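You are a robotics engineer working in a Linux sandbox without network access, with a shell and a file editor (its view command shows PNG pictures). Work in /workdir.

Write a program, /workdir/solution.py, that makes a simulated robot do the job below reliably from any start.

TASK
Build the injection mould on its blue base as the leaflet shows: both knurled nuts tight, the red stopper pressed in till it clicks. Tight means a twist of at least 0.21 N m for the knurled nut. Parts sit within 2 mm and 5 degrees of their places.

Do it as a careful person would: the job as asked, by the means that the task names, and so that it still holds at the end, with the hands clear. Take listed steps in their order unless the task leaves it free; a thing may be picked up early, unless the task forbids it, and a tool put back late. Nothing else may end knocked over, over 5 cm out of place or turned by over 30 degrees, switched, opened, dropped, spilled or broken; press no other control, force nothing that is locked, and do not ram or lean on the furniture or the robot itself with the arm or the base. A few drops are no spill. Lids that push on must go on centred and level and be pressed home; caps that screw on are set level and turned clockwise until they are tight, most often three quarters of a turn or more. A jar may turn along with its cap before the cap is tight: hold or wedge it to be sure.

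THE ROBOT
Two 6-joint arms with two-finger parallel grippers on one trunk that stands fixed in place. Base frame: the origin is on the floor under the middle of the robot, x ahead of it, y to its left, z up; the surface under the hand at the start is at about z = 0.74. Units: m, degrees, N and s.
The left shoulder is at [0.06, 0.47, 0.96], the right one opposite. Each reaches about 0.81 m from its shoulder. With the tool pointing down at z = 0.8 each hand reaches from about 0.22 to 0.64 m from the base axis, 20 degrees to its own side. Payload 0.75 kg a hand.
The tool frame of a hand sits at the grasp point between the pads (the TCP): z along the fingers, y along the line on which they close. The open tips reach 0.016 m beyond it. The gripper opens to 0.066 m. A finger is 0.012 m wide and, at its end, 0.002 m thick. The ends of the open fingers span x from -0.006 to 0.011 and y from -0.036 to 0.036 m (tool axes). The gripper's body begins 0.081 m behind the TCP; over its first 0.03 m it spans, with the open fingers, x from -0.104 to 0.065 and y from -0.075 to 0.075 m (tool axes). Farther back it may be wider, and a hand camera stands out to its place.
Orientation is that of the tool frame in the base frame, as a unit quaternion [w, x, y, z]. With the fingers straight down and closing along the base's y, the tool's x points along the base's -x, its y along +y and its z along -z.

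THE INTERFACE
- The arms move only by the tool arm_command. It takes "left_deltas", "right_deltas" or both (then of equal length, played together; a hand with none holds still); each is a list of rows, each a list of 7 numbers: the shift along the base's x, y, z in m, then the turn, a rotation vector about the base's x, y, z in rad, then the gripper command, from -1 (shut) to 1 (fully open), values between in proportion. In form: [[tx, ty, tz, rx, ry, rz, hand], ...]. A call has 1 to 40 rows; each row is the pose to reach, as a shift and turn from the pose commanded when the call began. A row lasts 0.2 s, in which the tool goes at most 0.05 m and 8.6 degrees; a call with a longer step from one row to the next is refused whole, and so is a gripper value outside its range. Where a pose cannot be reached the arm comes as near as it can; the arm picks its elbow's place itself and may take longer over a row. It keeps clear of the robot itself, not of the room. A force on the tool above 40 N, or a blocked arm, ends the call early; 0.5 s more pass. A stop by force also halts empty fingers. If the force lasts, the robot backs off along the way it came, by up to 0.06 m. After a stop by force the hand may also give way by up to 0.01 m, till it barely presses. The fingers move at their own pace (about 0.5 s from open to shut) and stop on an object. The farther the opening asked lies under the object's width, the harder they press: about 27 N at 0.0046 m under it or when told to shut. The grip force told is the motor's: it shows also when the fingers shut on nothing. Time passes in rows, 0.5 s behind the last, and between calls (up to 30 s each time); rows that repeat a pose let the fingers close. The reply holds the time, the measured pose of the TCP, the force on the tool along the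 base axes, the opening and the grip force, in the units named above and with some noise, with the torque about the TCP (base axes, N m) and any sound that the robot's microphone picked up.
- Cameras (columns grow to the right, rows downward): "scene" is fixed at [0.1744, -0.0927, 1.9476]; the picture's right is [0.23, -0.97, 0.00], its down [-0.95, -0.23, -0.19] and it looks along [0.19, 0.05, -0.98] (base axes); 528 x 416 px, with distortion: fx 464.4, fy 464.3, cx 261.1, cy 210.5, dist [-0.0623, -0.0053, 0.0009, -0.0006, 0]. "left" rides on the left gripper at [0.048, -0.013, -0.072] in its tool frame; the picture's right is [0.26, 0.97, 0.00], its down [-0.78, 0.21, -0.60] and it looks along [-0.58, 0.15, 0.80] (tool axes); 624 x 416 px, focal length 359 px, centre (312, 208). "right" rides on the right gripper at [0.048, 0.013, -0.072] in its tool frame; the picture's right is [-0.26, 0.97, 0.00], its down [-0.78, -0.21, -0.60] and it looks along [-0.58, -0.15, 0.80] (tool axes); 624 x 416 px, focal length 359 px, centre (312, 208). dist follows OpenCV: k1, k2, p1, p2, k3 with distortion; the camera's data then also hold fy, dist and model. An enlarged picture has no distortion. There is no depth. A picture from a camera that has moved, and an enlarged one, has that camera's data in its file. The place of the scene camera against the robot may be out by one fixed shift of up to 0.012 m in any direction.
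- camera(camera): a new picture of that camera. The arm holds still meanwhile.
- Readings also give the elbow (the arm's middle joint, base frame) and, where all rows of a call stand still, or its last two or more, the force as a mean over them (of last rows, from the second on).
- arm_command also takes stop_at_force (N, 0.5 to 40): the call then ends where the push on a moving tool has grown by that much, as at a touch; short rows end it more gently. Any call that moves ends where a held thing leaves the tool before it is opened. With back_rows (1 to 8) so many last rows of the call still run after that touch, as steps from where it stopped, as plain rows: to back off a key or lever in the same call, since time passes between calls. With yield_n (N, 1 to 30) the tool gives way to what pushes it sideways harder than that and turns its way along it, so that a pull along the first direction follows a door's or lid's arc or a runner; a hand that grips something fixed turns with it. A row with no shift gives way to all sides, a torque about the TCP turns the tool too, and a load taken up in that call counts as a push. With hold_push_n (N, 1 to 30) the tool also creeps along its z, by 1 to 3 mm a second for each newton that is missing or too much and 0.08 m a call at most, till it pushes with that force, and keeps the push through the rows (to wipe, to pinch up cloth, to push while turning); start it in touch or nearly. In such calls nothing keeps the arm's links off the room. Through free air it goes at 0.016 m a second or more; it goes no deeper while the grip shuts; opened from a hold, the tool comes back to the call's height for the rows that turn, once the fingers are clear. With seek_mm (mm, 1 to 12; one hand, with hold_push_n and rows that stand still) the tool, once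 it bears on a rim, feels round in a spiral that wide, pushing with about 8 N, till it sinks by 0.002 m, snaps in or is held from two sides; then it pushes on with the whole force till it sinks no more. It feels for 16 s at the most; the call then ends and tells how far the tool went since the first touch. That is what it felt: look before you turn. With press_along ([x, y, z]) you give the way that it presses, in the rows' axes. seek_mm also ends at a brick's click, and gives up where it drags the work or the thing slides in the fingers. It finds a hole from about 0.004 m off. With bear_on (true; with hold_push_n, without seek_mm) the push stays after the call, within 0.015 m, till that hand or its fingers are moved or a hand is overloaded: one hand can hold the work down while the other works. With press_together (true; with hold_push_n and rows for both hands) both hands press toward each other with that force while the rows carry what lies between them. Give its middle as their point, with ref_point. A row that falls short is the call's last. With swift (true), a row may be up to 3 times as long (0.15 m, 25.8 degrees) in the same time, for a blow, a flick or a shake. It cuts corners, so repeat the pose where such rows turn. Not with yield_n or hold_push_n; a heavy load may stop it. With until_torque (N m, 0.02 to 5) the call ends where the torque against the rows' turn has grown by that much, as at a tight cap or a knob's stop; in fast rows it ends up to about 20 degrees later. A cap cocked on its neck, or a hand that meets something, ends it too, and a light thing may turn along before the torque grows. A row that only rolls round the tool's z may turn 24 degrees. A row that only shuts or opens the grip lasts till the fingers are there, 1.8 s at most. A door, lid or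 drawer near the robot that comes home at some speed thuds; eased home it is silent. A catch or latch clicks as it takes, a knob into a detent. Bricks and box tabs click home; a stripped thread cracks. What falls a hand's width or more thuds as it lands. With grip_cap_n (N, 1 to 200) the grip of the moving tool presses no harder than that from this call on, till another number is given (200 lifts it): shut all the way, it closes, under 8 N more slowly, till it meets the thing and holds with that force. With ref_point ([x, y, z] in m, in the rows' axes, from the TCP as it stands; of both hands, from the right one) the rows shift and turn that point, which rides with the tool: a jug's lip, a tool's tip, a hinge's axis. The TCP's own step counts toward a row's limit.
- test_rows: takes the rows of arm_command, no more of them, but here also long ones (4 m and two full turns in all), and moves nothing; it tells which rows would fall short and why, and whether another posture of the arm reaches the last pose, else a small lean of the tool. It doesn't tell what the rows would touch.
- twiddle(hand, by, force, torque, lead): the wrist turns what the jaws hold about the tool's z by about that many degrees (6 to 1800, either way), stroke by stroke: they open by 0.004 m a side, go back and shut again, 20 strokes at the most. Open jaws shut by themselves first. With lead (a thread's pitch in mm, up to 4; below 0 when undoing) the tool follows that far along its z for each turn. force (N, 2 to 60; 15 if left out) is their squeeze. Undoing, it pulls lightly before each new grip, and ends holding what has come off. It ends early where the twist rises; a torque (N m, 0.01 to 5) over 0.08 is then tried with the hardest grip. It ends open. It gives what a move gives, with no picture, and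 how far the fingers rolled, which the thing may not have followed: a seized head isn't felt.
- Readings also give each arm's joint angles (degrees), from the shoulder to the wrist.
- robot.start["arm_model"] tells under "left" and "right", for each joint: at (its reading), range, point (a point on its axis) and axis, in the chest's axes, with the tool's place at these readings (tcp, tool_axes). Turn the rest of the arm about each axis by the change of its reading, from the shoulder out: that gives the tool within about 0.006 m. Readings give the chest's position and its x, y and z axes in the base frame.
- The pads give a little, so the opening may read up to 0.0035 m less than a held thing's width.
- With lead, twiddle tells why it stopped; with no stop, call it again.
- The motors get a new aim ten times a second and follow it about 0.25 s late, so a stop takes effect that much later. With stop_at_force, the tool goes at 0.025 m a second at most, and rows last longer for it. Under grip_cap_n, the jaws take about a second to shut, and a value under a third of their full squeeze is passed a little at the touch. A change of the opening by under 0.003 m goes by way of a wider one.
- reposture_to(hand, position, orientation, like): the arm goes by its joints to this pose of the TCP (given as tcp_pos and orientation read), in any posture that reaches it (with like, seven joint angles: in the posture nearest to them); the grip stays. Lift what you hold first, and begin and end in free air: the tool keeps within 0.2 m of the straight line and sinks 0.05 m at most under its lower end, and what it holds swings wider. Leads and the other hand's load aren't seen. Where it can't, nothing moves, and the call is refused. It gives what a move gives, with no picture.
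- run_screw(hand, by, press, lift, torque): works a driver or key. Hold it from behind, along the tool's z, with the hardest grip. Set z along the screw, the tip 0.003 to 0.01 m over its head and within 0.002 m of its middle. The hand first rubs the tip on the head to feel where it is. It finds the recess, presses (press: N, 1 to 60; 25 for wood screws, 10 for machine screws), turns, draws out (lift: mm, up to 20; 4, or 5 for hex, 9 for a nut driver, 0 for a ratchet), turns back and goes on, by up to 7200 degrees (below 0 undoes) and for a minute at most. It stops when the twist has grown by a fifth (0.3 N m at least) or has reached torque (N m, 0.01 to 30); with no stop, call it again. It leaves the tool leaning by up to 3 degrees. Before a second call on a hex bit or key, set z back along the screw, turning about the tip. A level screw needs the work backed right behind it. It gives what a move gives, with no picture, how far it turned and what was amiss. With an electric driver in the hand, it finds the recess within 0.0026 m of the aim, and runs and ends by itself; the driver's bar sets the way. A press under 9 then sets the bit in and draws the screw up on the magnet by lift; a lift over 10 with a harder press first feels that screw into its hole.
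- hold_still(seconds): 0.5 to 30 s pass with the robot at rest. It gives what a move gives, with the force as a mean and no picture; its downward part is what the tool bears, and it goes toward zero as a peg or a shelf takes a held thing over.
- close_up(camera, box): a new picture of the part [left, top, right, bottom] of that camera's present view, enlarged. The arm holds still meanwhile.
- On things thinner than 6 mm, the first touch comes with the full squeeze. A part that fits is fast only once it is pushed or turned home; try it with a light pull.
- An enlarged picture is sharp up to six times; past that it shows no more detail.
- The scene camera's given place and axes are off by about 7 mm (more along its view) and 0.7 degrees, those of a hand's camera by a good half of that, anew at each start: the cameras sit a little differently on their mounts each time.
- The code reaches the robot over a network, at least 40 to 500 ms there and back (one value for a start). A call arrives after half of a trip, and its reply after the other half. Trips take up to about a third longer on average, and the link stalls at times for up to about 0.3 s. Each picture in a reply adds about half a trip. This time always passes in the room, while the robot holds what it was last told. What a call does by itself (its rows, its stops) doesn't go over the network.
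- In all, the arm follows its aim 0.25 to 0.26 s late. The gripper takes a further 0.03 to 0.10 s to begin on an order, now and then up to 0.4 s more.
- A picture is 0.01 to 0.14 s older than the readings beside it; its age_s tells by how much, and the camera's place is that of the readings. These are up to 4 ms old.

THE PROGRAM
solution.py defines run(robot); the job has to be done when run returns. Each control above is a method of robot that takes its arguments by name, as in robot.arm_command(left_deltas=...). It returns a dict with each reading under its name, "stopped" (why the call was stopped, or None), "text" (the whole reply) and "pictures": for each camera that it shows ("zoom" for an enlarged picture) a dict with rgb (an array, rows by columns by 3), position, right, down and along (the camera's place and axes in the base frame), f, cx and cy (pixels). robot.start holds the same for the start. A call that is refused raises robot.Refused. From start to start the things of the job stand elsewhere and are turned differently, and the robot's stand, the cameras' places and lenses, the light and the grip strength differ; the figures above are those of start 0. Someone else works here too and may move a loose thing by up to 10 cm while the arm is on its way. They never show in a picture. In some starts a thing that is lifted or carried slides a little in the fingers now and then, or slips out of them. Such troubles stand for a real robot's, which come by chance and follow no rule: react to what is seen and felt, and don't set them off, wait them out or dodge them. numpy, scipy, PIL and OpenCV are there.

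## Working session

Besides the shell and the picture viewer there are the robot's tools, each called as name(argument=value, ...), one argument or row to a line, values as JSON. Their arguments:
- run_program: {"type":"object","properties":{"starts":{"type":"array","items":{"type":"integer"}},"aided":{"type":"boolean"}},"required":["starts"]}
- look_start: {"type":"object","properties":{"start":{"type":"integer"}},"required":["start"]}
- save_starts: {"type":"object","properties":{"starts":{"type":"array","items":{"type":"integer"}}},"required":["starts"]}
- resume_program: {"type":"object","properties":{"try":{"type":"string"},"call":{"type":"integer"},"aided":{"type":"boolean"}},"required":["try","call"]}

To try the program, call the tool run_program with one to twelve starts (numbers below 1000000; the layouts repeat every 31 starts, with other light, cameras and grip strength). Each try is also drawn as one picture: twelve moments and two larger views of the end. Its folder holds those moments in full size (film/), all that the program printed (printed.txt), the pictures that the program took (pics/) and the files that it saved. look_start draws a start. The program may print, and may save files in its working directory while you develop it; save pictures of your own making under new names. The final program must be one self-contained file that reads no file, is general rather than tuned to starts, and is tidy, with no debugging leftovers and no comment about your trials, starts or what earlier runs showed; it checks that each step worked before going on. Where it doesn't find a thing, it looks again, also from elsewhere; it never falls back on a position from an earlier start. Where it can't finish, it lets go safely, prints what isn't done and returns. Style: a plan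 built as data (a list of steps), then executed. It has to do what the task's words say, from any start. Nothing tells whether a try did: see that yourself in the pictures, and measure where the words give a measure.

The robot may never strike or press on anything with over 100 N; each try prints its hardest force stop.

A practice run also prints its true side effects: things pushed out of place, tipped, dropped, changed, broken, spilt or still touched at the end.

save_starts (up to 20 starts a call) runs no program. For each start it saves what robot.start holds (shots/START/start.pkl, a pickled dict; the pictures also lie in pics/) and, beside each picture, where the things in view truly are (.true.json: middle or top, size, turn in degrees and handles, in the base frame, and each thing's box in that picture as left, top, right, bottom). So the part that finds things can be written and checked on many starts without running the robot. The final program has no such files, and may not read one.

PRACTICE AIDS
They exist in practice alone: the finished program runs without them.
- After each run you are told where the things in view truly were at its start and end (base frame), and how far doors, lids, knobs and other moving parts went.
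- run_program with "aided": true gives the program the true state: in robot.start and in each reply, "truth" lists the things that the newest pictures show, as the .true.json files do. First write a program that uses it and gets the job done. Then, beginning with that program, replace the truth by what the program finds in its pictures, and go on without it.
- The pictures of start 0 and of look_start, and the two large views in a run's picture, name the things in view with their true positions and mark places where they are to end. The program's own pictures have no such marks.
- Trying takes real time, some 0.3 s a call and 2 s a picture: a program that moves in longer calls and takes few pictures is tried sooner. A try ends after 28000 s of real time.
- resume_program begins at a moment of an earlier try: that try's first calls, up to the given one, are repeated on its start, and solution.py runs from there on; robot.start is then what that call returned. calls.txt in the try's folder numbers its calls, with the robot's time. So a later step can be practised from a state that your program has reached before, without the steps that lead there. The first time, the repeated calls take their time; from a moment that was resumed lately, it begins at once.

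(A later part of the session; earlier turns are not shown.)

```bash
cd /workdir && ls && ls src dev && wc -l src/*.py && cat dev/mk.sh && cat dev/x7.py
```

```text
dev
lay.py
mont.py
pics
runs
shots
solution.py
src
start0
dev:
findtest.py
kin0.py
lay.py
mk.sh
mock.py
moves.py
n.sh
plantest.py
rec.py
sub.py
tools.py
trays.py
v.py
vis0.py
x0.py
x1.py
x2.py
x3.py
x4.py
x5.py
x6.py
x7.py

src:
a_geom.py
b_shape.py
c_view.py
d_kin.py
e_bench.py
e_parts.py
f_calib.py
g_find.py
h_arm.py
i_plan.py
j_scene.py
k_steps.py
l_look.py
m_hand.py
n_build.py
z_main.py
   103 src/a_geom.py
   149 src/b_shape.py
   177 src/c_view.py
   105 src/d_kin.py
    46 src/e_bench.py
    55 src/e_parts.py
   139 src/f_calib.py
   223 src/g_find.py
   184 src/h_arm.py
   211 src/i_plan.py
   111 src/j_scene.py
    15 src/k_steps.py
   177 src/l_look.py
   181 src/m_hand.py
   204 src/n_build.py
    66 src/z_main.py
  2146 total
#!/bin/bash
# usage: dev/mk.sh [extra files]  -> solution.py with recorder
cd /workdir; cat src/*.py "$@" dev/rec.py > solution.py; python3 -c "import ast;ast.parse(open('solution.py').read())" && wc -l solution.py


_full=run
def run(robot):
    s=_layout(robot)
    if s!=14: return _full(robot)
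    f=Fitter(robot);f.take_stock();note('STEP',s,state=_dump(f))
    _try(f,lambda:f.draw_base() or f.scene.placed,8)
    for k,seat in enumerate(s for s in _seats() if s.kind is NUT):
        note('STEP nut',state=_dump(f))
        _try(f,lambda:f.screw_on(seat) or seat in f.scene.fitted,3)
        if k==1:
            arm=min(f.arms,key=lambda a:norm(gap(a.tool,f.scene.base)[:3]))
            arm.settle(pose(hand_turn(heading(-arm.tool[:3, 0])), f.scene.target(seat)[:3,3] + TIP[2] * Z), MM)
            arm.roll(-100*DEG,22*DEG);arm.set_jaws(0)
            for a in [*range(-98,-70,2),*range(-70,0,5)]: arm.roll(a*DEG,2*DEG)
            arm.roll(150*DEG,8*DEG);arm.set_jaws(.04);arm.rise(.03);f.sight_mould(arm)
```

run_program(
  starts=[14,22,1,12],
  aided=true,
)

```text
start 14: the program ran to its end; ended at 401 s after 158 calls; force stops 0; side effects: none; picture: runs/017_start14/film.png
truly, at the start (base frame, m): mould base middle [0.507, 0.059, 0.803], turned -93.0 degrees; ejector plate middle [0.393, 0.21, 0.753], turned 160.0 degrees; retainer plate middle [0.419, 0.533, 0.749], turned 68.0 degrees; core plate middle [0.595, 0.3, 0.756], turned -90.0 degrees; cavity plate middle [0.39, -0.15, 0.758], turned -90.0 degrees; top plate middle [0.554, -0.243, 0.754], turned 93.0 degrees; spacer block middle [0.51, 0.21, 0.769], turned 27.0 degrees; ejector pin middle [0.46, 0.445, 0.779], turned -90.0 degrees; return spring middle [0.542, 0.31, 0.759], turned 34.0 degrees; core insert middle [0.677, 0.415, 0.749], turned -38.0 degrees; guide bush middle [0.444, -0.322, 0.763], turned -41.0 degrees; spacer block middle [0.405, 0.133, 0.761], turned -70.0 degrees; ejector pin middle [0.46, 0.385, 0.779], turned -90.0 degrees; return spring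 middle [0.464, 0.254, 0.759], turned -154.0 degrees; core insert middle [0.674, 0.531, 0.749], turned -55.0 degrees; guide bush middle [0.666, -0.155, 0.755], turned -110.0 degrees
truly, at the end (base frame, m): mould base middle [0.34, 0.043, 0.803], turned -89.0 degrees; ejector plate middle [0.393, 0.21, 0.753], turned 160.0 degrees; retainer plate middle [0.419, 0.533, 0.749], turned 68.0 degrees; core plate middle [0.595, 0.3, 0.756], turned -90.0 degrees; cavity plate middle [0.39, -0.15, 0.758], turned -90.0 degrees; top plate middle [0.554, -0.243, 0.754], turned 93.0 degrees; spacer block middle [0.51, 0.21, 0.769], turned 27.0 degrees; ejector pin middle [0.46, 0.445, 0.779], turned -90.0 degrees; return spring middle [0.542, 0.31, 0.759], turned 34.0 degrees; core insert middle [0.677, 0.415, 0.749], turned -38.0 degrees; guide bush middle [0.444, -0.322, 0.763], turned -41.0 degrees; spacer block middle [0.403, 0.296, 0.769], turned -119.0 degrees; ejector pin middle [0.46, 0.385, 0.779], turned -90.0 degrees; return spring middle [0.464, 0.254, 0.759], turned -154.0 degrees; core insert middle [0.674, 0.531, 0.749], turned -55.0 degrees; guide bush middle [0.666, -0.155, 0.755], turned -110.0 degrees
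Traceback (most recent call last):
  File "solution.py", line 2207, in run
    try: _run(r)
         ~~~~^^^
  File "solution.py", line 2171, in run
    _try(f,lambda:f.screw_on(seat) or seat in f.scene.fitted,3)
    ~~~~^^^^^^^^^^^^^^^^^^^^^^^^^^^^^^^^^^^^^^^^^^^^^^^^^^^^^^^
  File "solution.py", line 2160, in _try
    raise Trouble('gave up')
<run_path>.Trouble: gave up

start 22: the program ran to its end; ended at 1371 s after 586 calls; force stops 0; side effects: none; picture: runs/017_start22/film.png
truly, at the start (base frame, m): mould base middle [0.487, -0.028, 0.803], turned -94.0 degrees; ejector plate middle [0.385, 0.185, 0.753], turned -90.0 degrees; retainer plate middle [0.385, 0.32, 0.752], turned -90.0 degrees; core plate middle [0.595, 0.2, 0.756], turned -90.0 degrees; cavity plate middle [0.368, -0.311, 0.758], turned 154.0 degrees; top plate middle [0.595, -0.25, 0.754], turned -90.0 degrees; spacer block middle [0.536, 0.158, 0.769], turned -5.0 degrees; ejector pin middle [0.46, 0.345, 0.779], turned -90.0 degrees; return spring middle [0.688, 0.371, 0.751], turned 109.0 degrees; core insert middle [0.397, 0.421, 0.749], turned 6.0 degrees; guide bush middle [0.363, -0.483, 0.755], turned 76.0 degrees; spacer block middle [0.459, 0.116, 0.769], turned -53.0 degrees; ejector pin middle [0.46, 0.285, 0.779], turned -90.0 degrees; return spring middle [0.496, 0.426, 0.751], turned -84.0 degrees; core insert middle [0.598, 0.314, 0.757], turned -13.0 degrees; guide bush middle [0.321, -0.225, 0.763], turned 170.0 degrees
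truly, at the end (base frame, m): mould base middle [0.339, 0.004, 0.803], turned -88.0 degrees; ejector plate middle [0.339, 0.004, 0.763], turned 92.0 degrees; retainer plate middle [0.339, 0.004, 0.772], turned -87.0 degrees; core plate middle [0.339, 0.004, 0.809], turned -88.0 degrees; cavity plate middle [0.339, 0.005, 0.827], turned -87.0 degrees; top plate middle [0.34, 0.005, 0.843], turned -88.0 degrees; spacer block middle [0.337, 0.062, 0.779], turned -88.0 degrees; spacer block middle [0.341, -0.054, 0.779], turned -88.0 degrees; sprue bush middle [0.34, 0.005, 0.847], turned 0.0 degrees; locating ring middle [0.34, 0.005, 0.854], turned 170.0 degrees; knurled nut middle [0.341, -0.054, 0.856], turned 7.0 degrees; knurled nut middle [0.337, 0.062, 0.856], turned -69.0 degrees; dust stopper middle [0.34, 0.005, 0.866], turned -64.0 degrees; cavity parts board middle [0.485, -0.3, 0.75], turned -90.0 degrees; ejector parts board middle [0.485, 0.25, 0.75], turned -90.0 degrees
Trouble: the spacer block is not where it was
Trouble: the arm was stopped: stopped in row 8 (left hand): the held thing left the tool; the commanded pose is now the measured one
Trouble: the knurled nut is not where it was
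The mould is built.

start 1: the program ran to its end; ended at 1349 s after 649 calls; force stops 0; side effects: none; picture: runs/017_start1/film.png
truly, at the start (base frame, m): mould base middle [0.518, -0.015, 0.803], turned -84.0 degrees; ejector plate middle [0.336, 0.093, 0.751], turned -84.0 degrees; retainer plate middle [0.445, 0.457, 0.744], turned 44.0 degrees; core plate middle [0.595, 0.2, 0.756], turned -90.0 degrees; cavity plate middle [0.39, -0.25, 0.758], turned -90.0 degrees; top plate middle [0.566, -0.325, 0.754], turned 80.0 degrees; spacer block middle [0.4, 0.08, 0.766], turned 169.0 degrees; ejector pin middle [0.46, 0.345, 0.779], turned -90.0 degrees; return spring middle [0.659, 0.311, 0.751], turned -143.0 degrees; core insert middle [0.544, 0.3, 0.757], turned 39.0 degrees; guide bush middle [0.648, -0.252, 0.763], turned -25.0 degrees; spacer block middle [0.345, -0.026, 0.761], turned -103.0 degrees; ejector pin middle [0.46, 0.285, 0.779], turned -90.0 degrees; return spring middle [0.575, 0.106, 0.759], turned -56.0 degrees; core insert middle [0.71, 0.313, 0.749], turned 22.0 degrees; guide bush middle [0.679, -0.436, 0.755], turned 78.0 degrees
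truly, at the end (base frame, m): mould base middle [0.343, 0.006, 0.803], turned -89.0 degrees; retainer plate middle [0.395, 0.246, 0.752], turned -41.0 degrees; core plate middle [0.428, 0.469, 0.748], turned 159.0 degrees; cavity plate middle [0.39, -0.25, 0.758], turned -90.0 degrees; top plate middle [0.566, -0.325, 0.754], turned 80.0 degrees; return spring middle [0.659, 0.311, 0.751], turned -143.0 degrees; core insert middle [0.544, 0.3, 0.757], turned 39.0 degrees; guide bush middle [0.648, -0.252, 0.763], turned -25.0 degrees; spacer block middle [0.342, 0.065, 0.779], turned 91.0 degrees; return spring middle [0.424, 0.125, 0.759], turned -27.0 degrees; core insert middle [0.71, 0.313, 0.749], turned 22.0 degrees; guide bush middle [0.679, -0.436, 0.755], turned 78.0 degrees; knurled nut middle [0.455, -0.5, 0.747], turned -96.0 degrees; knurled nut middle [0.46, -0.441, 0.755], turned -127.0 degrees; dust stopper middle [0.352, -0.433, 0.757], turned -49.0 degrees; cavity parts board middle [0.485, -0.3, 0.75], turned -90.0 degrees
Trouble: the spacer block is not where it was
Trouble: the retainer plate does not go in
Trouble: the ejector pin does not sit right
Trouble: the ejector pin cannot be grasped where it lies
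Trouble: the ejector pin is not where it was
Trouble: the ejector pin cannot be grasped where it lies
Trouble: the ejector pin is not where it was
Trouble: the ejector pin was not found
Trouble: the ejector pin was not found
Trouble: the ejector pin was not found
Trouble: the ejector pin was not found
Trouble: the ejector pin cannot be grasped where it lies
Trouble: the ejector pin is not where it was
Trouble: the ejector pin cannot be grasped where it lies
Not done: stand the second ejector pin on its head
Not done: put the retainer plate over the pins
Not done: put the first return spring on its guide pin
Not done: put the second return spring on its guide pin
Not done: put the core plate on the pillars
Not done: put the first core insert into its pocket
Not done: put the second core insert into its pocket
Not done: lay the cavity plate on the core plate
Not done: put the first guide bush on its pillar
Not done: put the second guide bush on its pillar
Not done: put the top plate on the bushes
Not done: screw the first knurled nut tight
Not done: screw the second knurled nut tight
Not done: put the sprue bush into the top plate
Not done: put the locating ring round the sprue bush
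Not done: press the stopper in till it clicks

start 12: the program ran to its end; ended at 1470 s after 750 calls; force stops 0; side effects: none; picture: runs/017_start12/film.png
truly, at the start (base frame, m): mould base middle [0.5, -0.007, 0.803], turned -93.0 degrees; ejector plate middle [0.315, 0.112, 0.752], turned 111.0 degrees; retainer plate middle [0.385, 0.32, 0.752], turned -90.0 degrees; core plate middle [0.595, 0.2, 0.756], turned -90.0 degrees; cavity plate middle [0.369, -0.281, 0.758], turned 0.0 degrees; top plate middle [0.595, -0.25, 0.754], turned -90.0 degrees; spacer block middle [0.361, 0.009, 0.761], turned 123.0 degrees; ejector pin middle [0.46, 0.345, 0.779], turned -90.0 degrees; return spring middle [0.43, 0.112, 0.759], turned 74.0 degrees; core insert middle [0.375, 0.405, 0.753], turned -81.0 degrees; guide bush middle [0.346, -0.348, 0.763], turned -22.0 degrees; spacer block middle [0.488, 0.145, 0.769], turned -90.0 degrees; ejector pin middle [0.46, 0.285, 0.779], turned -90.0 degrees; return spring middle [0.506, 0.433, 0.751], turned -32.0 degrees; core insert middle [0.459, 0.467, 0.749], turned 170.0 degrees; guide bush middle [0.479, -0.476, 0.755], turned 24.0 degrees
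truly, at the end (base frame, m): mould base middle [0.353, 0.004, 0.803], turned -94.0 degrees; ejector plate middle [0.354, 0.003, 0.763], turned 86.0 degrees; retainer plate middle [0.354, 0.004, 0.772], turned -94.0 degrees; core plate middle [0.353, 0.004, 0.809], turned -95.0 degrees; cavity plate middle [0.353, 0.005, 0.827], turned 86.0 degrees; top plate middle [0.353, 0.004, 0.843], turned -94.0 degrees; spacer block middle [0.349, -0.054, 0.779], turned 85.0 degrees; spacer block middle [0.358, 0.062, 0.779], turned -95.0 degrees; sprue bush middle [0.353, 0.004, 0.847], turned 102.0 degrees; locating ring middle [0.353, 0.005, 0.854], turned 145.0 degrees; knurled nut middle [0.349, -0.054, 0.856], turned -168.0 degrees; knurled nut middle [0.357, 0.062, 0.856], turned -131.0 degrees; dust stopper middle [0.353, 0.004, 0.866], turned -103.0 degrees; cavity parts board middle [0.485, -0.3, 0.75], turned -90.0 degrees; ejector parts board middle [0.485, 0.25, 0.75], turned -90.0 degrees
Trouble: the arm was stopped: stopped in row 10 (right hand): the held thing left the tool; the commanded pose is now the measured one
Trouble: the cavity plate does not sit right
Trouble: the cavity plate does not sit right
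Trouble: the arm was stopped: stopped in row 9 (right hand): the held thing left the tool; the commanded pose is now the measured one
Trouble: the knurled nut has moved
Trouble: the knurled nut has moved
Trouble: the knurled nut has moved
Trouble: the knurled nut has moved
Trouble: the arm was stopped: stopped in row 9 (right hand): the held thing left the tool; the commanded pose is now the measured one
Trouble: the knurled nut has moved
Trouble: the knurled nut has moved
Trouble: the knurled nut has moved
Trouble: the knurled nut has moved
Trouble: the knurled nut is not where it was
Trouble: the arm was stopped: stopped in row 14 (right hand): the held thing left the tool; the commanded pose is now the measured one
The mould is built.
```

```bash
cd /workdir && cat src/a_geom.py src/b_shape.py src/c_view.py
```

```text
"""Builds the injection mould on its blue base with two arms, guided by their cameras."""
import functools
import itertools
from collections import Counter, namedtuple

import cv2
import numpy as np
from scipy.optimize import least_squares
from scipy.spatial import ConvexHull
from scipy.spatial.transform import Rotation

MM = 1e-3
DEG = np.pi / 180
X, Y, Z = np.eye(3)


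# ---------------------------------------------------------------- rigid motions

def rot(vector):
    return cv2.Rodrigues(np.array(vector, float))[0]


def rotvec(matrix):
    sine = np.array([matrix[2, 1] - matrix[1, 2], matrix[0, 2] - matrix[2, 0], matrix[1, 0] - matrix[0, 1]]) / 2
    angle = np.arctan2(norm(sine), (matrix[0, 0] + matrix[1, 1] + matrix[2, 2] - 1) / 2)
    return unit(sine) * angle if angle < 3 else Rotation.from_matrix(matrix[:3, :3]).as_rotvec()


def pose(turn=None, place=(0, 0, 0)):
    frame = np.eye(4)
    if turn is not None:
        frame[:3, :3] = turn
    frame[:3, 3] = place
    return frame


def shift(place):
    return pose(None, place)


def inv(frame):
    return pose(frame[:3, :3].T, -frame[:3, :3].T @ frame[:3, 3])


def carry(frame, points):
    return np.asarray(points, float) @ frame[:3, :3].T + frame[:3, 3]


def nudge(frame, step):
    """The frame shifted by step[:3] and turned about its own origin by step[3:]."""
    return pose(rot(step[3:]) @ frame[:3, :3], frame[:3, 3] + step[:3])


def gap(frame, other):
    """The step that nudges other onto frame."""
    return np.r_[frame[:3, 3] - other[:3, 3], rotvec(frame[:3, :3] @ other[:3, :3].T)]


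def about(point, vector):
    turn = rot(vector)
    return pose(turn, point - turn @ point)


def norm(vector):
    return float(np.linalg.norm(vector))


def unit(vector):
    return np.asarray(vector, float) / max(norm(vector), 1e-12)


def skew(v):
    return np.array([[0, -v[2], v[1]], [v[2], 0, -v[0]], [-v[1], v[0], 0]])


def heading(vector):
    return float(np.arctan2(vector[1], vector[0]))


def towards(angle):
    return np.array([np.cos(angle), np.sin(angle), 0])


def level(frame):
    return pose(rot(Z * heading(frame[:3, 0])), frame[:3, 3])


def wrap(angle, period=2 * np.pi):
    return (angle + period / 2) % period - period / 2


def angle_between(a, b):
    return float(np.arccos(np.clip(unit(a) @ unit(b), -1, 1)))


def swing(a, b):
    """The shortest rotation vector that takes direction a to direction b."""
    return unit(np.cross(a, b)) * angle_between(a, b)


def stiffness(*spreads):
    """The information matrix of a pose known to so many mm along and degrees about x, y and z."""
    return np.diag(1 / (np.array(spreads) * np.repeat([MM, DEG], 3)) ** 2)


# ---------------------------------------------------------------- shapes

PLAIN, PRINTED, FINE, COARSE = range(4)  # a chamfer shows as two fine edges from nearby, as one coarse edge from afar


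class Shape:
    """Edges and solids of a thing in its own frame; the builders take millimetres."""

    def __init__(self, hulls=(), rods=()):
        self.edges = np.zeros((0, 14))  # point, tangent, both face normals, length, style
        self.hulls = list(hulls)        # corners, face planes
        self.rods = list(rods)          # x, y, radius, bottom, top

    def _add(self, points, tangents, first, second, length, style=PLAIN):
        columns = [np.broadcast_to(c, points.shape) for c in (points, tangents, first, second)]
        extra = np.tile([length * MM, style], (len(points), 1))
        self.edges = np.vstack([self.edges, np.hstack([columns[0] * MM, *columns[1:], extra])])
        return self

    def line(self, a, b, first=Z, second=Z, style=PLAIN):
        a, b = np.array(a, float), np.array(b, float)
        count = int(np.clip(norm(b - a) / (5 if style == PRINTED else 2.5), 4, 40))
        along = (np.arange(count)[:, None] + 1) / (count + 1)
        return self._add(a + along * (b - a), unit(b - a), first, second, norm(b - a) / count, style)

    def circle(self, x, y, radius, z, first=(0, 1), second=(0, 1), style=PLAIN):
        """The faces that meet at the circle have normals (outward, upward)."""
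        count = int(np.clip(radius * (2 if style == PRINTED else 5), 16, 56))
        out = spokes(count)
        return self._add([x, y, z] + radius * out, np.cross(Z, out), first[0] * out + first[1] * Z,
                         second[0] * out + second[1] * Z, 2 * np.pi * radius / count, style)

    def hull(self, corners):
        corners = np.array(corners, float) * MM
        self.hulls.append((corners, np.unique(ConvexHull(corners).equations.round(7), axis=0)))
        return self

    def block(self, length, width, height, at=(0, 0, 0)):
        half = np.array([length, width, height]) / 2
        centre, axes = at + half * Z, np.eye(3)
        for k, i, j in ((0, 1, 2), (1, 2, 0), (2, 0, 1)):
            for a, b in itertools.product((-1, 1), repeat=2):
                middle = centre + half * (a * axes[i] + b * axes[j])
                self.line(middle - half * axes[k], middle + half * axes[k], a * axes[i], b * axes[j])
        return self.hull(centre + half * list(itertools.product((-1, 1), repeat=3)))

    def holes(self, places, diameter, top=None, bottom=None, chamfer=0):
        for (x, y), (z, way) in itertools.product(places, ((top, 1), (bottom, -1))):
            rims = ((0, 1, FINE), (1, 0, FINE), (0.3, 0.5, COARSE)) if chamfer else ((0, 0, PLAIN),)
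            for wider, deeper, style in rims if z is not None else ():
                self.circle(x, y, diameter / 2 + wider * chamfer, z - way * deeper * chamfer, (0, way), (0, way), style)
        return self

    def rod(self, diameter, bottom, top, chamfers=(0, 0), places=((0, 0),)):
        """An upright cylinder; an end whose chamfer is None shows no edge."""
        radius = diameter / 2
        for x, y in places:
            for z, way, chamfer in ((bottom, -1, chamfers[0]), (top, 1, chamfers[1])):
                if chamfer:
                    self.circle(x, y, radius, z - way * chamfer, (1, 0), (0.7, 0.7 * way), FINE)
                    self.circle(x, y, radius - chamfer, z, (0, way), (0.7, 0.7 * way), FINE)
                if chamfer is not None:
                    self.circle(x, y, radius - 0.3 * chamfer, z - 0.4 * way * chamfer, (1, 0), (0, way), COARSE if chamfer else PLAIN)
            self.rods.append(np.array([x, y, radius, bottom + (chamfers[0] or 0), top - (chamfers[1] or 0)]) * MM)
        return self

    def print_on(self, at, frames, rings):
        for x, y, a, b in frames:
            for side in (-1, 1):
                self.line(np.add(at, (x - a / 2, y + side * b / 2, 0)), np.add(at, (x + a / 2, y + side * b / 2, 0)), style=PRINTED)
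                self.line(np.add(at, (x + side * a / 2, y - b / 2, 0)), np.add(at, (x + side * a / 2, y + b / 2, 0)), style=PRINTED)
        for x, y, diameter in rings:
            self.circle(at[0] + x, at[1] + y, diameter / 2, at[2], style=PRINTED)
        return self

    def join(self, other, frame):
        """Adds another shape that stands upright at that pose."""
        turn, e = frame[:3, :3], other.edges
        turned = (e[:, 3:12].reshape(-1, 3) @ turn.T).reshape(-1, 9)
        self.edges = np.vstack([self.edges, np.c_[carry(frame, e[:, :3]), turned, e[:, 12:]]])
        self.hulls += [(carry(frame, corners), planes @ inv(frame)) for corners, planes in other.hulls]
        self.rods += [np.r_[carry(frame, (x, y, 0))[:2], radius, np.add(ends, frame[2, 3])] for x, y, radius, *ends in other.rods]
        return self

    def blocks(self):
        return Shape(hulls=self.hulls)

    def pegs(self):
        return Shape(rods=self.rods)

    def solids(self):
        """The corner points of each solid."""
        return [corners for corners, _ in self.hulls] + [
            np.vstack([[x, y, z] + radius * spokes(16) for z in (bottom, top)]) for x, y, radius, bottom, top in self.rods]

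    def skin(self):
        """Points along the edges and all over the cylinders."""
        rings = [[x, y, z] + radius * spokes(24) for x, y, radius, bottom, top in self.rods for z in np.arange(bottom, top, 4 * MM)]
        return np.vstack([self.edges[self.edges[:, 13] != COARSE, :3], *self.solids(), *rings])

    def hides(self, points, eye, grow=-0.25 * MM):
        """Which of the points the solids cover for an eye; all in this shape's frame."""
        ray = eye - points
        ray[np.abs(ray) < 1e-9] = 1e-9
        hidden = np.zeros(len(points), bool)
        for _, planes in self.hulls:
            rate = planes[:, :3] @ ray.T
            cross = (grow - planes[:, 3:] - planes[:, :3] @ points.T) / rate
            hidden |= np.where(rate < 0, cross, 0).max(0, initial=0) < np.where(rate > 0, cross, 1).min(0, initial=1)
        if self.rods:
            x, y, radius, bottom, top = np.array(self.rods).T[:, :, None]
            x, y, flat = points[:, 0] - x, points[:, 1] - y, (ray[:, :2] ** 2).sum(1)
            middle = -(x * ray[:, 0] + y * ray[:, 1]) / flat
            square = middle ** 2 - (x ** 2 + y ** 2 - (radius + grow) ** 2) / flat
            half = np.sqrt(np.maximum(square, 0))
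            a, b = (bottom - grow - points[:, 2]) / ray[:, 2], (top + grow - points[:, 2]) / ray[:, 2]
            enter = np.maximum(np.maximum(middle - half, np.minimum(a, b)), 0)
            hidden |= ((square > 0) & (enter < np.minimum(np.minimum(middle + half, np.maximum(a, b)), 1))).any(0)
        return hidden

    def outline(self, eye, nearby):
        """Rows of point, tangent, length and style for the edges that face an eye in this frame."""
        e = self.edges[self.edges[:, 13] != (COARSE if nearby else FINE)]
        sight = eye - e[:, :3]
        sight /= np.linalg.norm(sight, axis=1)[:, None]
        facing = np.maximum((sight * e[:, 6:9]).sum(1), (sight * e[:, 9:12]).sum(1)) > 0.05
        rows = [e[facing][:, [0, 1, 2, 3, 4, 5, 12, 13]]]
        for x, y, radius, bottom, top in self.rods:
            off = eye[:2] - [x, y]
            if norm(off) > 1.3 * radius:
                count = int(np.clip((top - bottom) / (1.5 * MM), 3, 24))
                for side in (-1, 1):
                    way = heading(off) + side * np.arccos(radius / norm(off))
                    row = np.tile([x + radius * np.cos(way), y + radius * np.sin(way), 0, 0, 0, -side,
                                   (top - bottom) / count, 0], (count, 1))
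                    row[:, 2] = bottom + (top - bottom) * (np.arange(count) + 0.5) / count
                    rows.append(row)
        return np.vstack(rows)


def spokes(count):
    angles = np.arange(count) * 2 * np.pi / count
    return np.c_[np.cos(angles), np.sin(angles), 0 * angles]


def pair(x, y=0):
    return sorted({(a * x, b * y) for a in (-1, 1) for b in (-1, 1)})


# ---------------------------------------------------------------- pictures and edge fitting

class View:
    """A picture, the pose of its camera, and the fingers that stand before the lens."""

    def __init__(self, picture, frame, fingers=Shape(), mount=np.eye(4), backdrop=None):
        self.rgb = np.ascontiguousarray(picture["rgb"], np.uint8)
        self.focal = float(picture["f"])
        self.centre = np.array([picture["cx"], picture["cy"]]) - 0.5
        self.size = np.array(self.rgb.shape[1::-1])
        self.frame, self.fingers, self.mount, self.backdrop, self.masks = frame, fingers, mount, backdrop, {}
        self.tone = cv2.GaussianBlur(self.rgb.astype(np.float32) + 25, (0, 0), 0.7)
        self.free = 1 - cv2.dilate(self.silhouette(fingers, frame @ inv(mount)), np.ones((9, 9), np.uint8))

    @property
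    def eye(self):
        return self.frame[:3, 3]

    def pixels(self, points):
        local = carry(inv(self.frame), points)
        return self.centre + self.focal * local[..., :2] / np.maximum(local[..., 2:], 1e-4)

    def rays(self, pixels):
        flat = (np.asarray(pixels, float) - self.centre) / self.focal
        return np.concatenate([flat, np.ones(flat.shape[:-1] + (1,))], -1) @ self.frame[:3, :3].T

    def on_level(self, pixels, z):
        rays = self.rays(pixels)
        return self.eye + rays * (z - self.eye[2]) / np.minimum(rays[..., 2:], -1e-3)

    def holds(self, pixels, border=3):
        return np.all((pixels >= border) & (pixels < self.size - 1 - border), -1)

    def silhouette(self, shape, frame):
        mask = np.zeros(self.rgb.shape[:2], np.uint8)
        for corners in shape.solids():
            corners = carry(frame, corners)
            depths = (corners - self.eye) @ self.frame[:3, 2] - 0.012
            front, back = depths > 0, depths <= 0
            if front.any():
                share = (depths[front, None] / (depths[front, None] - depths[back]))[..., None]
                cuts = corners[front, None] * (1 - share) + corners[back] * share
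                fill(mask, self.pixels(np.vstack([corners[front], cuts.reshape(-1, 3)])), 1)
        return mask

    def sample(self, image, pixels):
        pixels = pixels.astype(np.float32)
        return cv2.remap(image, pixels[..., 0], pixels[..., 1], cv2.INTER_LINEAR, borderMode=cv2.BORDER_REPLICATE)


def fill(image, points, value):
    """Paints the convex hull of the points."""
    points = np.round(np.clip(points, -2e4, 2e4) * 8).astype(np.int32)
    return cv2.fillConvexPoly(image, cv2.convexHull(points), value, shift=3)


def camera_frame(picture):
    axes = np.array([picture["right"], picture["down"], picture["along"]], float).T
    return pose(Rotation.from_matrix(axes).as_matrix(), picture["position"])


class Trace:
    """The edges of a shape at some pose as a view should show them, and what it shows across each."""

    def __init__(self, view, shape, frame, screens=()):
        eye = carry(inv(frame), view.eye)
        rows = shape.outline(eye, view.focal * MM > 2.8 * norm(eye))
        rows = rows[view.holds(view.pixels(carry(frame, rows[:, :3])))]
        for other, place in ((view.fingers, view.frame @ inv(view.mount)), *screens):
            rows = rows[~other.hides(carry(inv(place) @ frame, rows[:, :3]), carry(inv(place), view.eye), 0.8 * MM)]
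        rows = rows[~shape.hides(rows[:, :3], eye)]
        points = carry(frame, rows[:, :3])
        self.view, self.local, self.printed = view, rows[:, :3], rows[:, 7] == PRINTED
        self.pixels = view.pixels(points)
        run = (view.pixels(carry(frame, rows[:, :3] + 1e-4 * rows[:, 3:6])) - self.pixels) / 1e-4
        speed = np.maximum(np.linalg.norm(run, axis=1), 1e-6)
        self.along = run / speed[:, None]
        self.across = self.along[:, ::-1] * [-1, 1]
        self.weight = np.minimum(speed * rows[:, 6] / 5, 1)

    def strengths(self, reach):
        """The edge at each whole pixel from -reach to reach across the outline: as it is, and against the brightness."""
        steps = np.arange(-reach - 3, reach + 4)[None, :, None]
        grid = self.pixels[:, None] + steps * self.across[:, None]
        before, tone, after = (self.view.sample(self.view.tone, grid + k * self.along[:, None]) for k in (-1.3, 0, 1.3))
        tone = (before + tone + after) / 3
        step, slant, red = tone[:, 4:-2] - tone[:, 2:-4], (after - before)[:, 3:-3], tone[..., 0]
        step, slant = np.einsum("ijk,ijk->ij", step, step), np.einsum("ijk,ijk->ij", slant, slant)
        ridge = np.maximum(red[:, 3:-3] - (red[:, 6:] + red[:, :-6]) / 2, 0) ** 2
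        plain = np.where(self.printed[:, None], ridge, step)
        return np.sqrt(plain), np.sqrt(np.maximum(plain - 1.5 * slant, 0)) * 3 / (tone[:, 3:-3] @ np.ones(3, np.float32))

    def search(self, reach):
        """Keeps the places and merits of the edges that lie within reach across the outline."""
        plain, relative = self.strengths(reach + 1)
        left, middle, right, relative = plain[:, :-2], plain[:, 1:-1], plain[:, 2:], relative[:, 1:-1]
        peak = (middle >= left) & (middle > right) & (relative > 0.045)
        self.offsets = np.arange(-reach, reach + 1) + (right - left) / np.maximum(4 * middle - 2 * left - 2 * right, 1e-6) * peak
        nearby = cv2.dilate(relative, np.ones((1, 9), np.uint8))
        self.merits = peak * relative ** 2 / (relative ** 2 + 0.09 ** 2 + (0.3 * nearby) ** 2)

    def misses(self, frame, width):
        """For each point the way in pixels to its likeliest edge, and how far that is to be trusted."""
        moved = ((self.view.pixels(carry(frame, self.local)) - self.pixels) * self.across).sum(1)
        ways = self.offsets - moved[:, None]
        trust = self.merits / (1 + (ways / width) ** 2) ** 2
        best = np.arange(len(ways)), trust.argmax(1)
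        return ways[best], trust[best]

    def slopes(self, frame):
        """Pixels across the outline for each component of a nudge of the shape."""
        view = self.view
        points = carry(frame, self.local)
        local = carry(inv(view.frame), points)
        push = np.c_[self.across, -(self.across * local[:, :2]).sum(1) / local[:, 2]] * view.focal / local[:, 2:]
        push = push @ view.frame[:3, :3].T
        return np.c_[push, np.cross(points - frame[:3, 3], push)]


Fit = namedtuple("Fit", "frame score support information")


def fit(shape, start, views, prior, expected=None, screens=(), reaches=(10, 5, 3)):
    """Pulls a shape onto the edges in the views, tied to the expected pose with the prior information."""
    expected = start if expected is None else expected
    frame, result = start, Fit(start, 0.0, 0.0, np.zeros((6, 6)))
    for reach in reaches:
        traces = [t for t in (Trace(v, shape, frame, screens) for v in views) if len(t.pixels) > 5]
        if not traces:
            return Fit(frame, 0.0, 0.0, np.zeros((6, 6)))
        for trace in traces:
            trace.search(reach)
        for width in reach * np.array([1.0, 0.7, 0.5, 0.4]):
            information, pull = np.zeros((6, 6)), np.zeros(6)
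            for trace in traces:
                ways, trust = trace.misses(frame, width)
                slopes = trace.slopes(frame)
                weighted = slopes.T * trust * trace.weight / (0.8 * width) ** 2
                information += weighted @ slopes
                pull += weighted @ ways
            frame = nudge(frame, np.linalg.solve(information + prior, pull - prior @ gap(frame, expected)))
        support = sum((t.misses(frame, 2.0)[1] * t.weight).sum() for t in traces)
        result = Fit(frame, support / (sum(t.weight.sum() for t in traces) + 2), support, information)
    return result


def slides(shape, frame, view, reach, screens=(), count=1):
    """The shifts square to the line of sight, within reach pixels, that lay most of the outline on edges."""
    trace = Trace(view, shape, frame, screens)
    if len(trace.pixels) < 6:
        return [np.zeros(3)]
    stride = max(1, int(reach / 14))
    span = int(reach * 1.42) + 2
    strength = trace.strengths(span)[1]
    merit = (strength ** 2 / (strength ** 2 + 0.15 ** 2)).astype(np.float32)
    merit = cv2.blur(cv2.dilate(merit, np.ones((1, 2 * stride + 1), np.uint8)), (2 * stride + 1, 1))
    steps = np.arange(-int(reach), int(reach) + 1, stride)
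    moves = np.stack(np.meshgrid(steps, steps), -1).reshape(-1, 2)
    index = np.round(trace.across @ moves.T).astype(int) + span
    scores = trace.weight @ np.take_along_axis(merit, index, 1)
    depth = np.mean(carry(inv(view.frame) @ frame, trace.local)[:, 2])
    found = []
    for _ in range(count):
        move = moves[scores.argmax()]
        found.append(view.frame[:3, :2] @ move * depth / view.focal)
        scores[np.linalg.norm(moves - move, axis=1) < 4 * stride + 2] = -1
    return found


def locate(shape, guess, view, prior, spread, screens=(), count=2):
    """The best fit of a shape that lies within about spread (m) of the guess."""
    reach = min(90, spread * view.focal / norm(guess[:3, 3] - view.eye))
    fits = [fit(shape, shift(way) @ guess, [view], prior, guess, screens, (14, 8, 4, 3))
            for way in slides(shape, guess, view, reach, screens, count)]
    return max(fits, key=lambda f: f.score)
```

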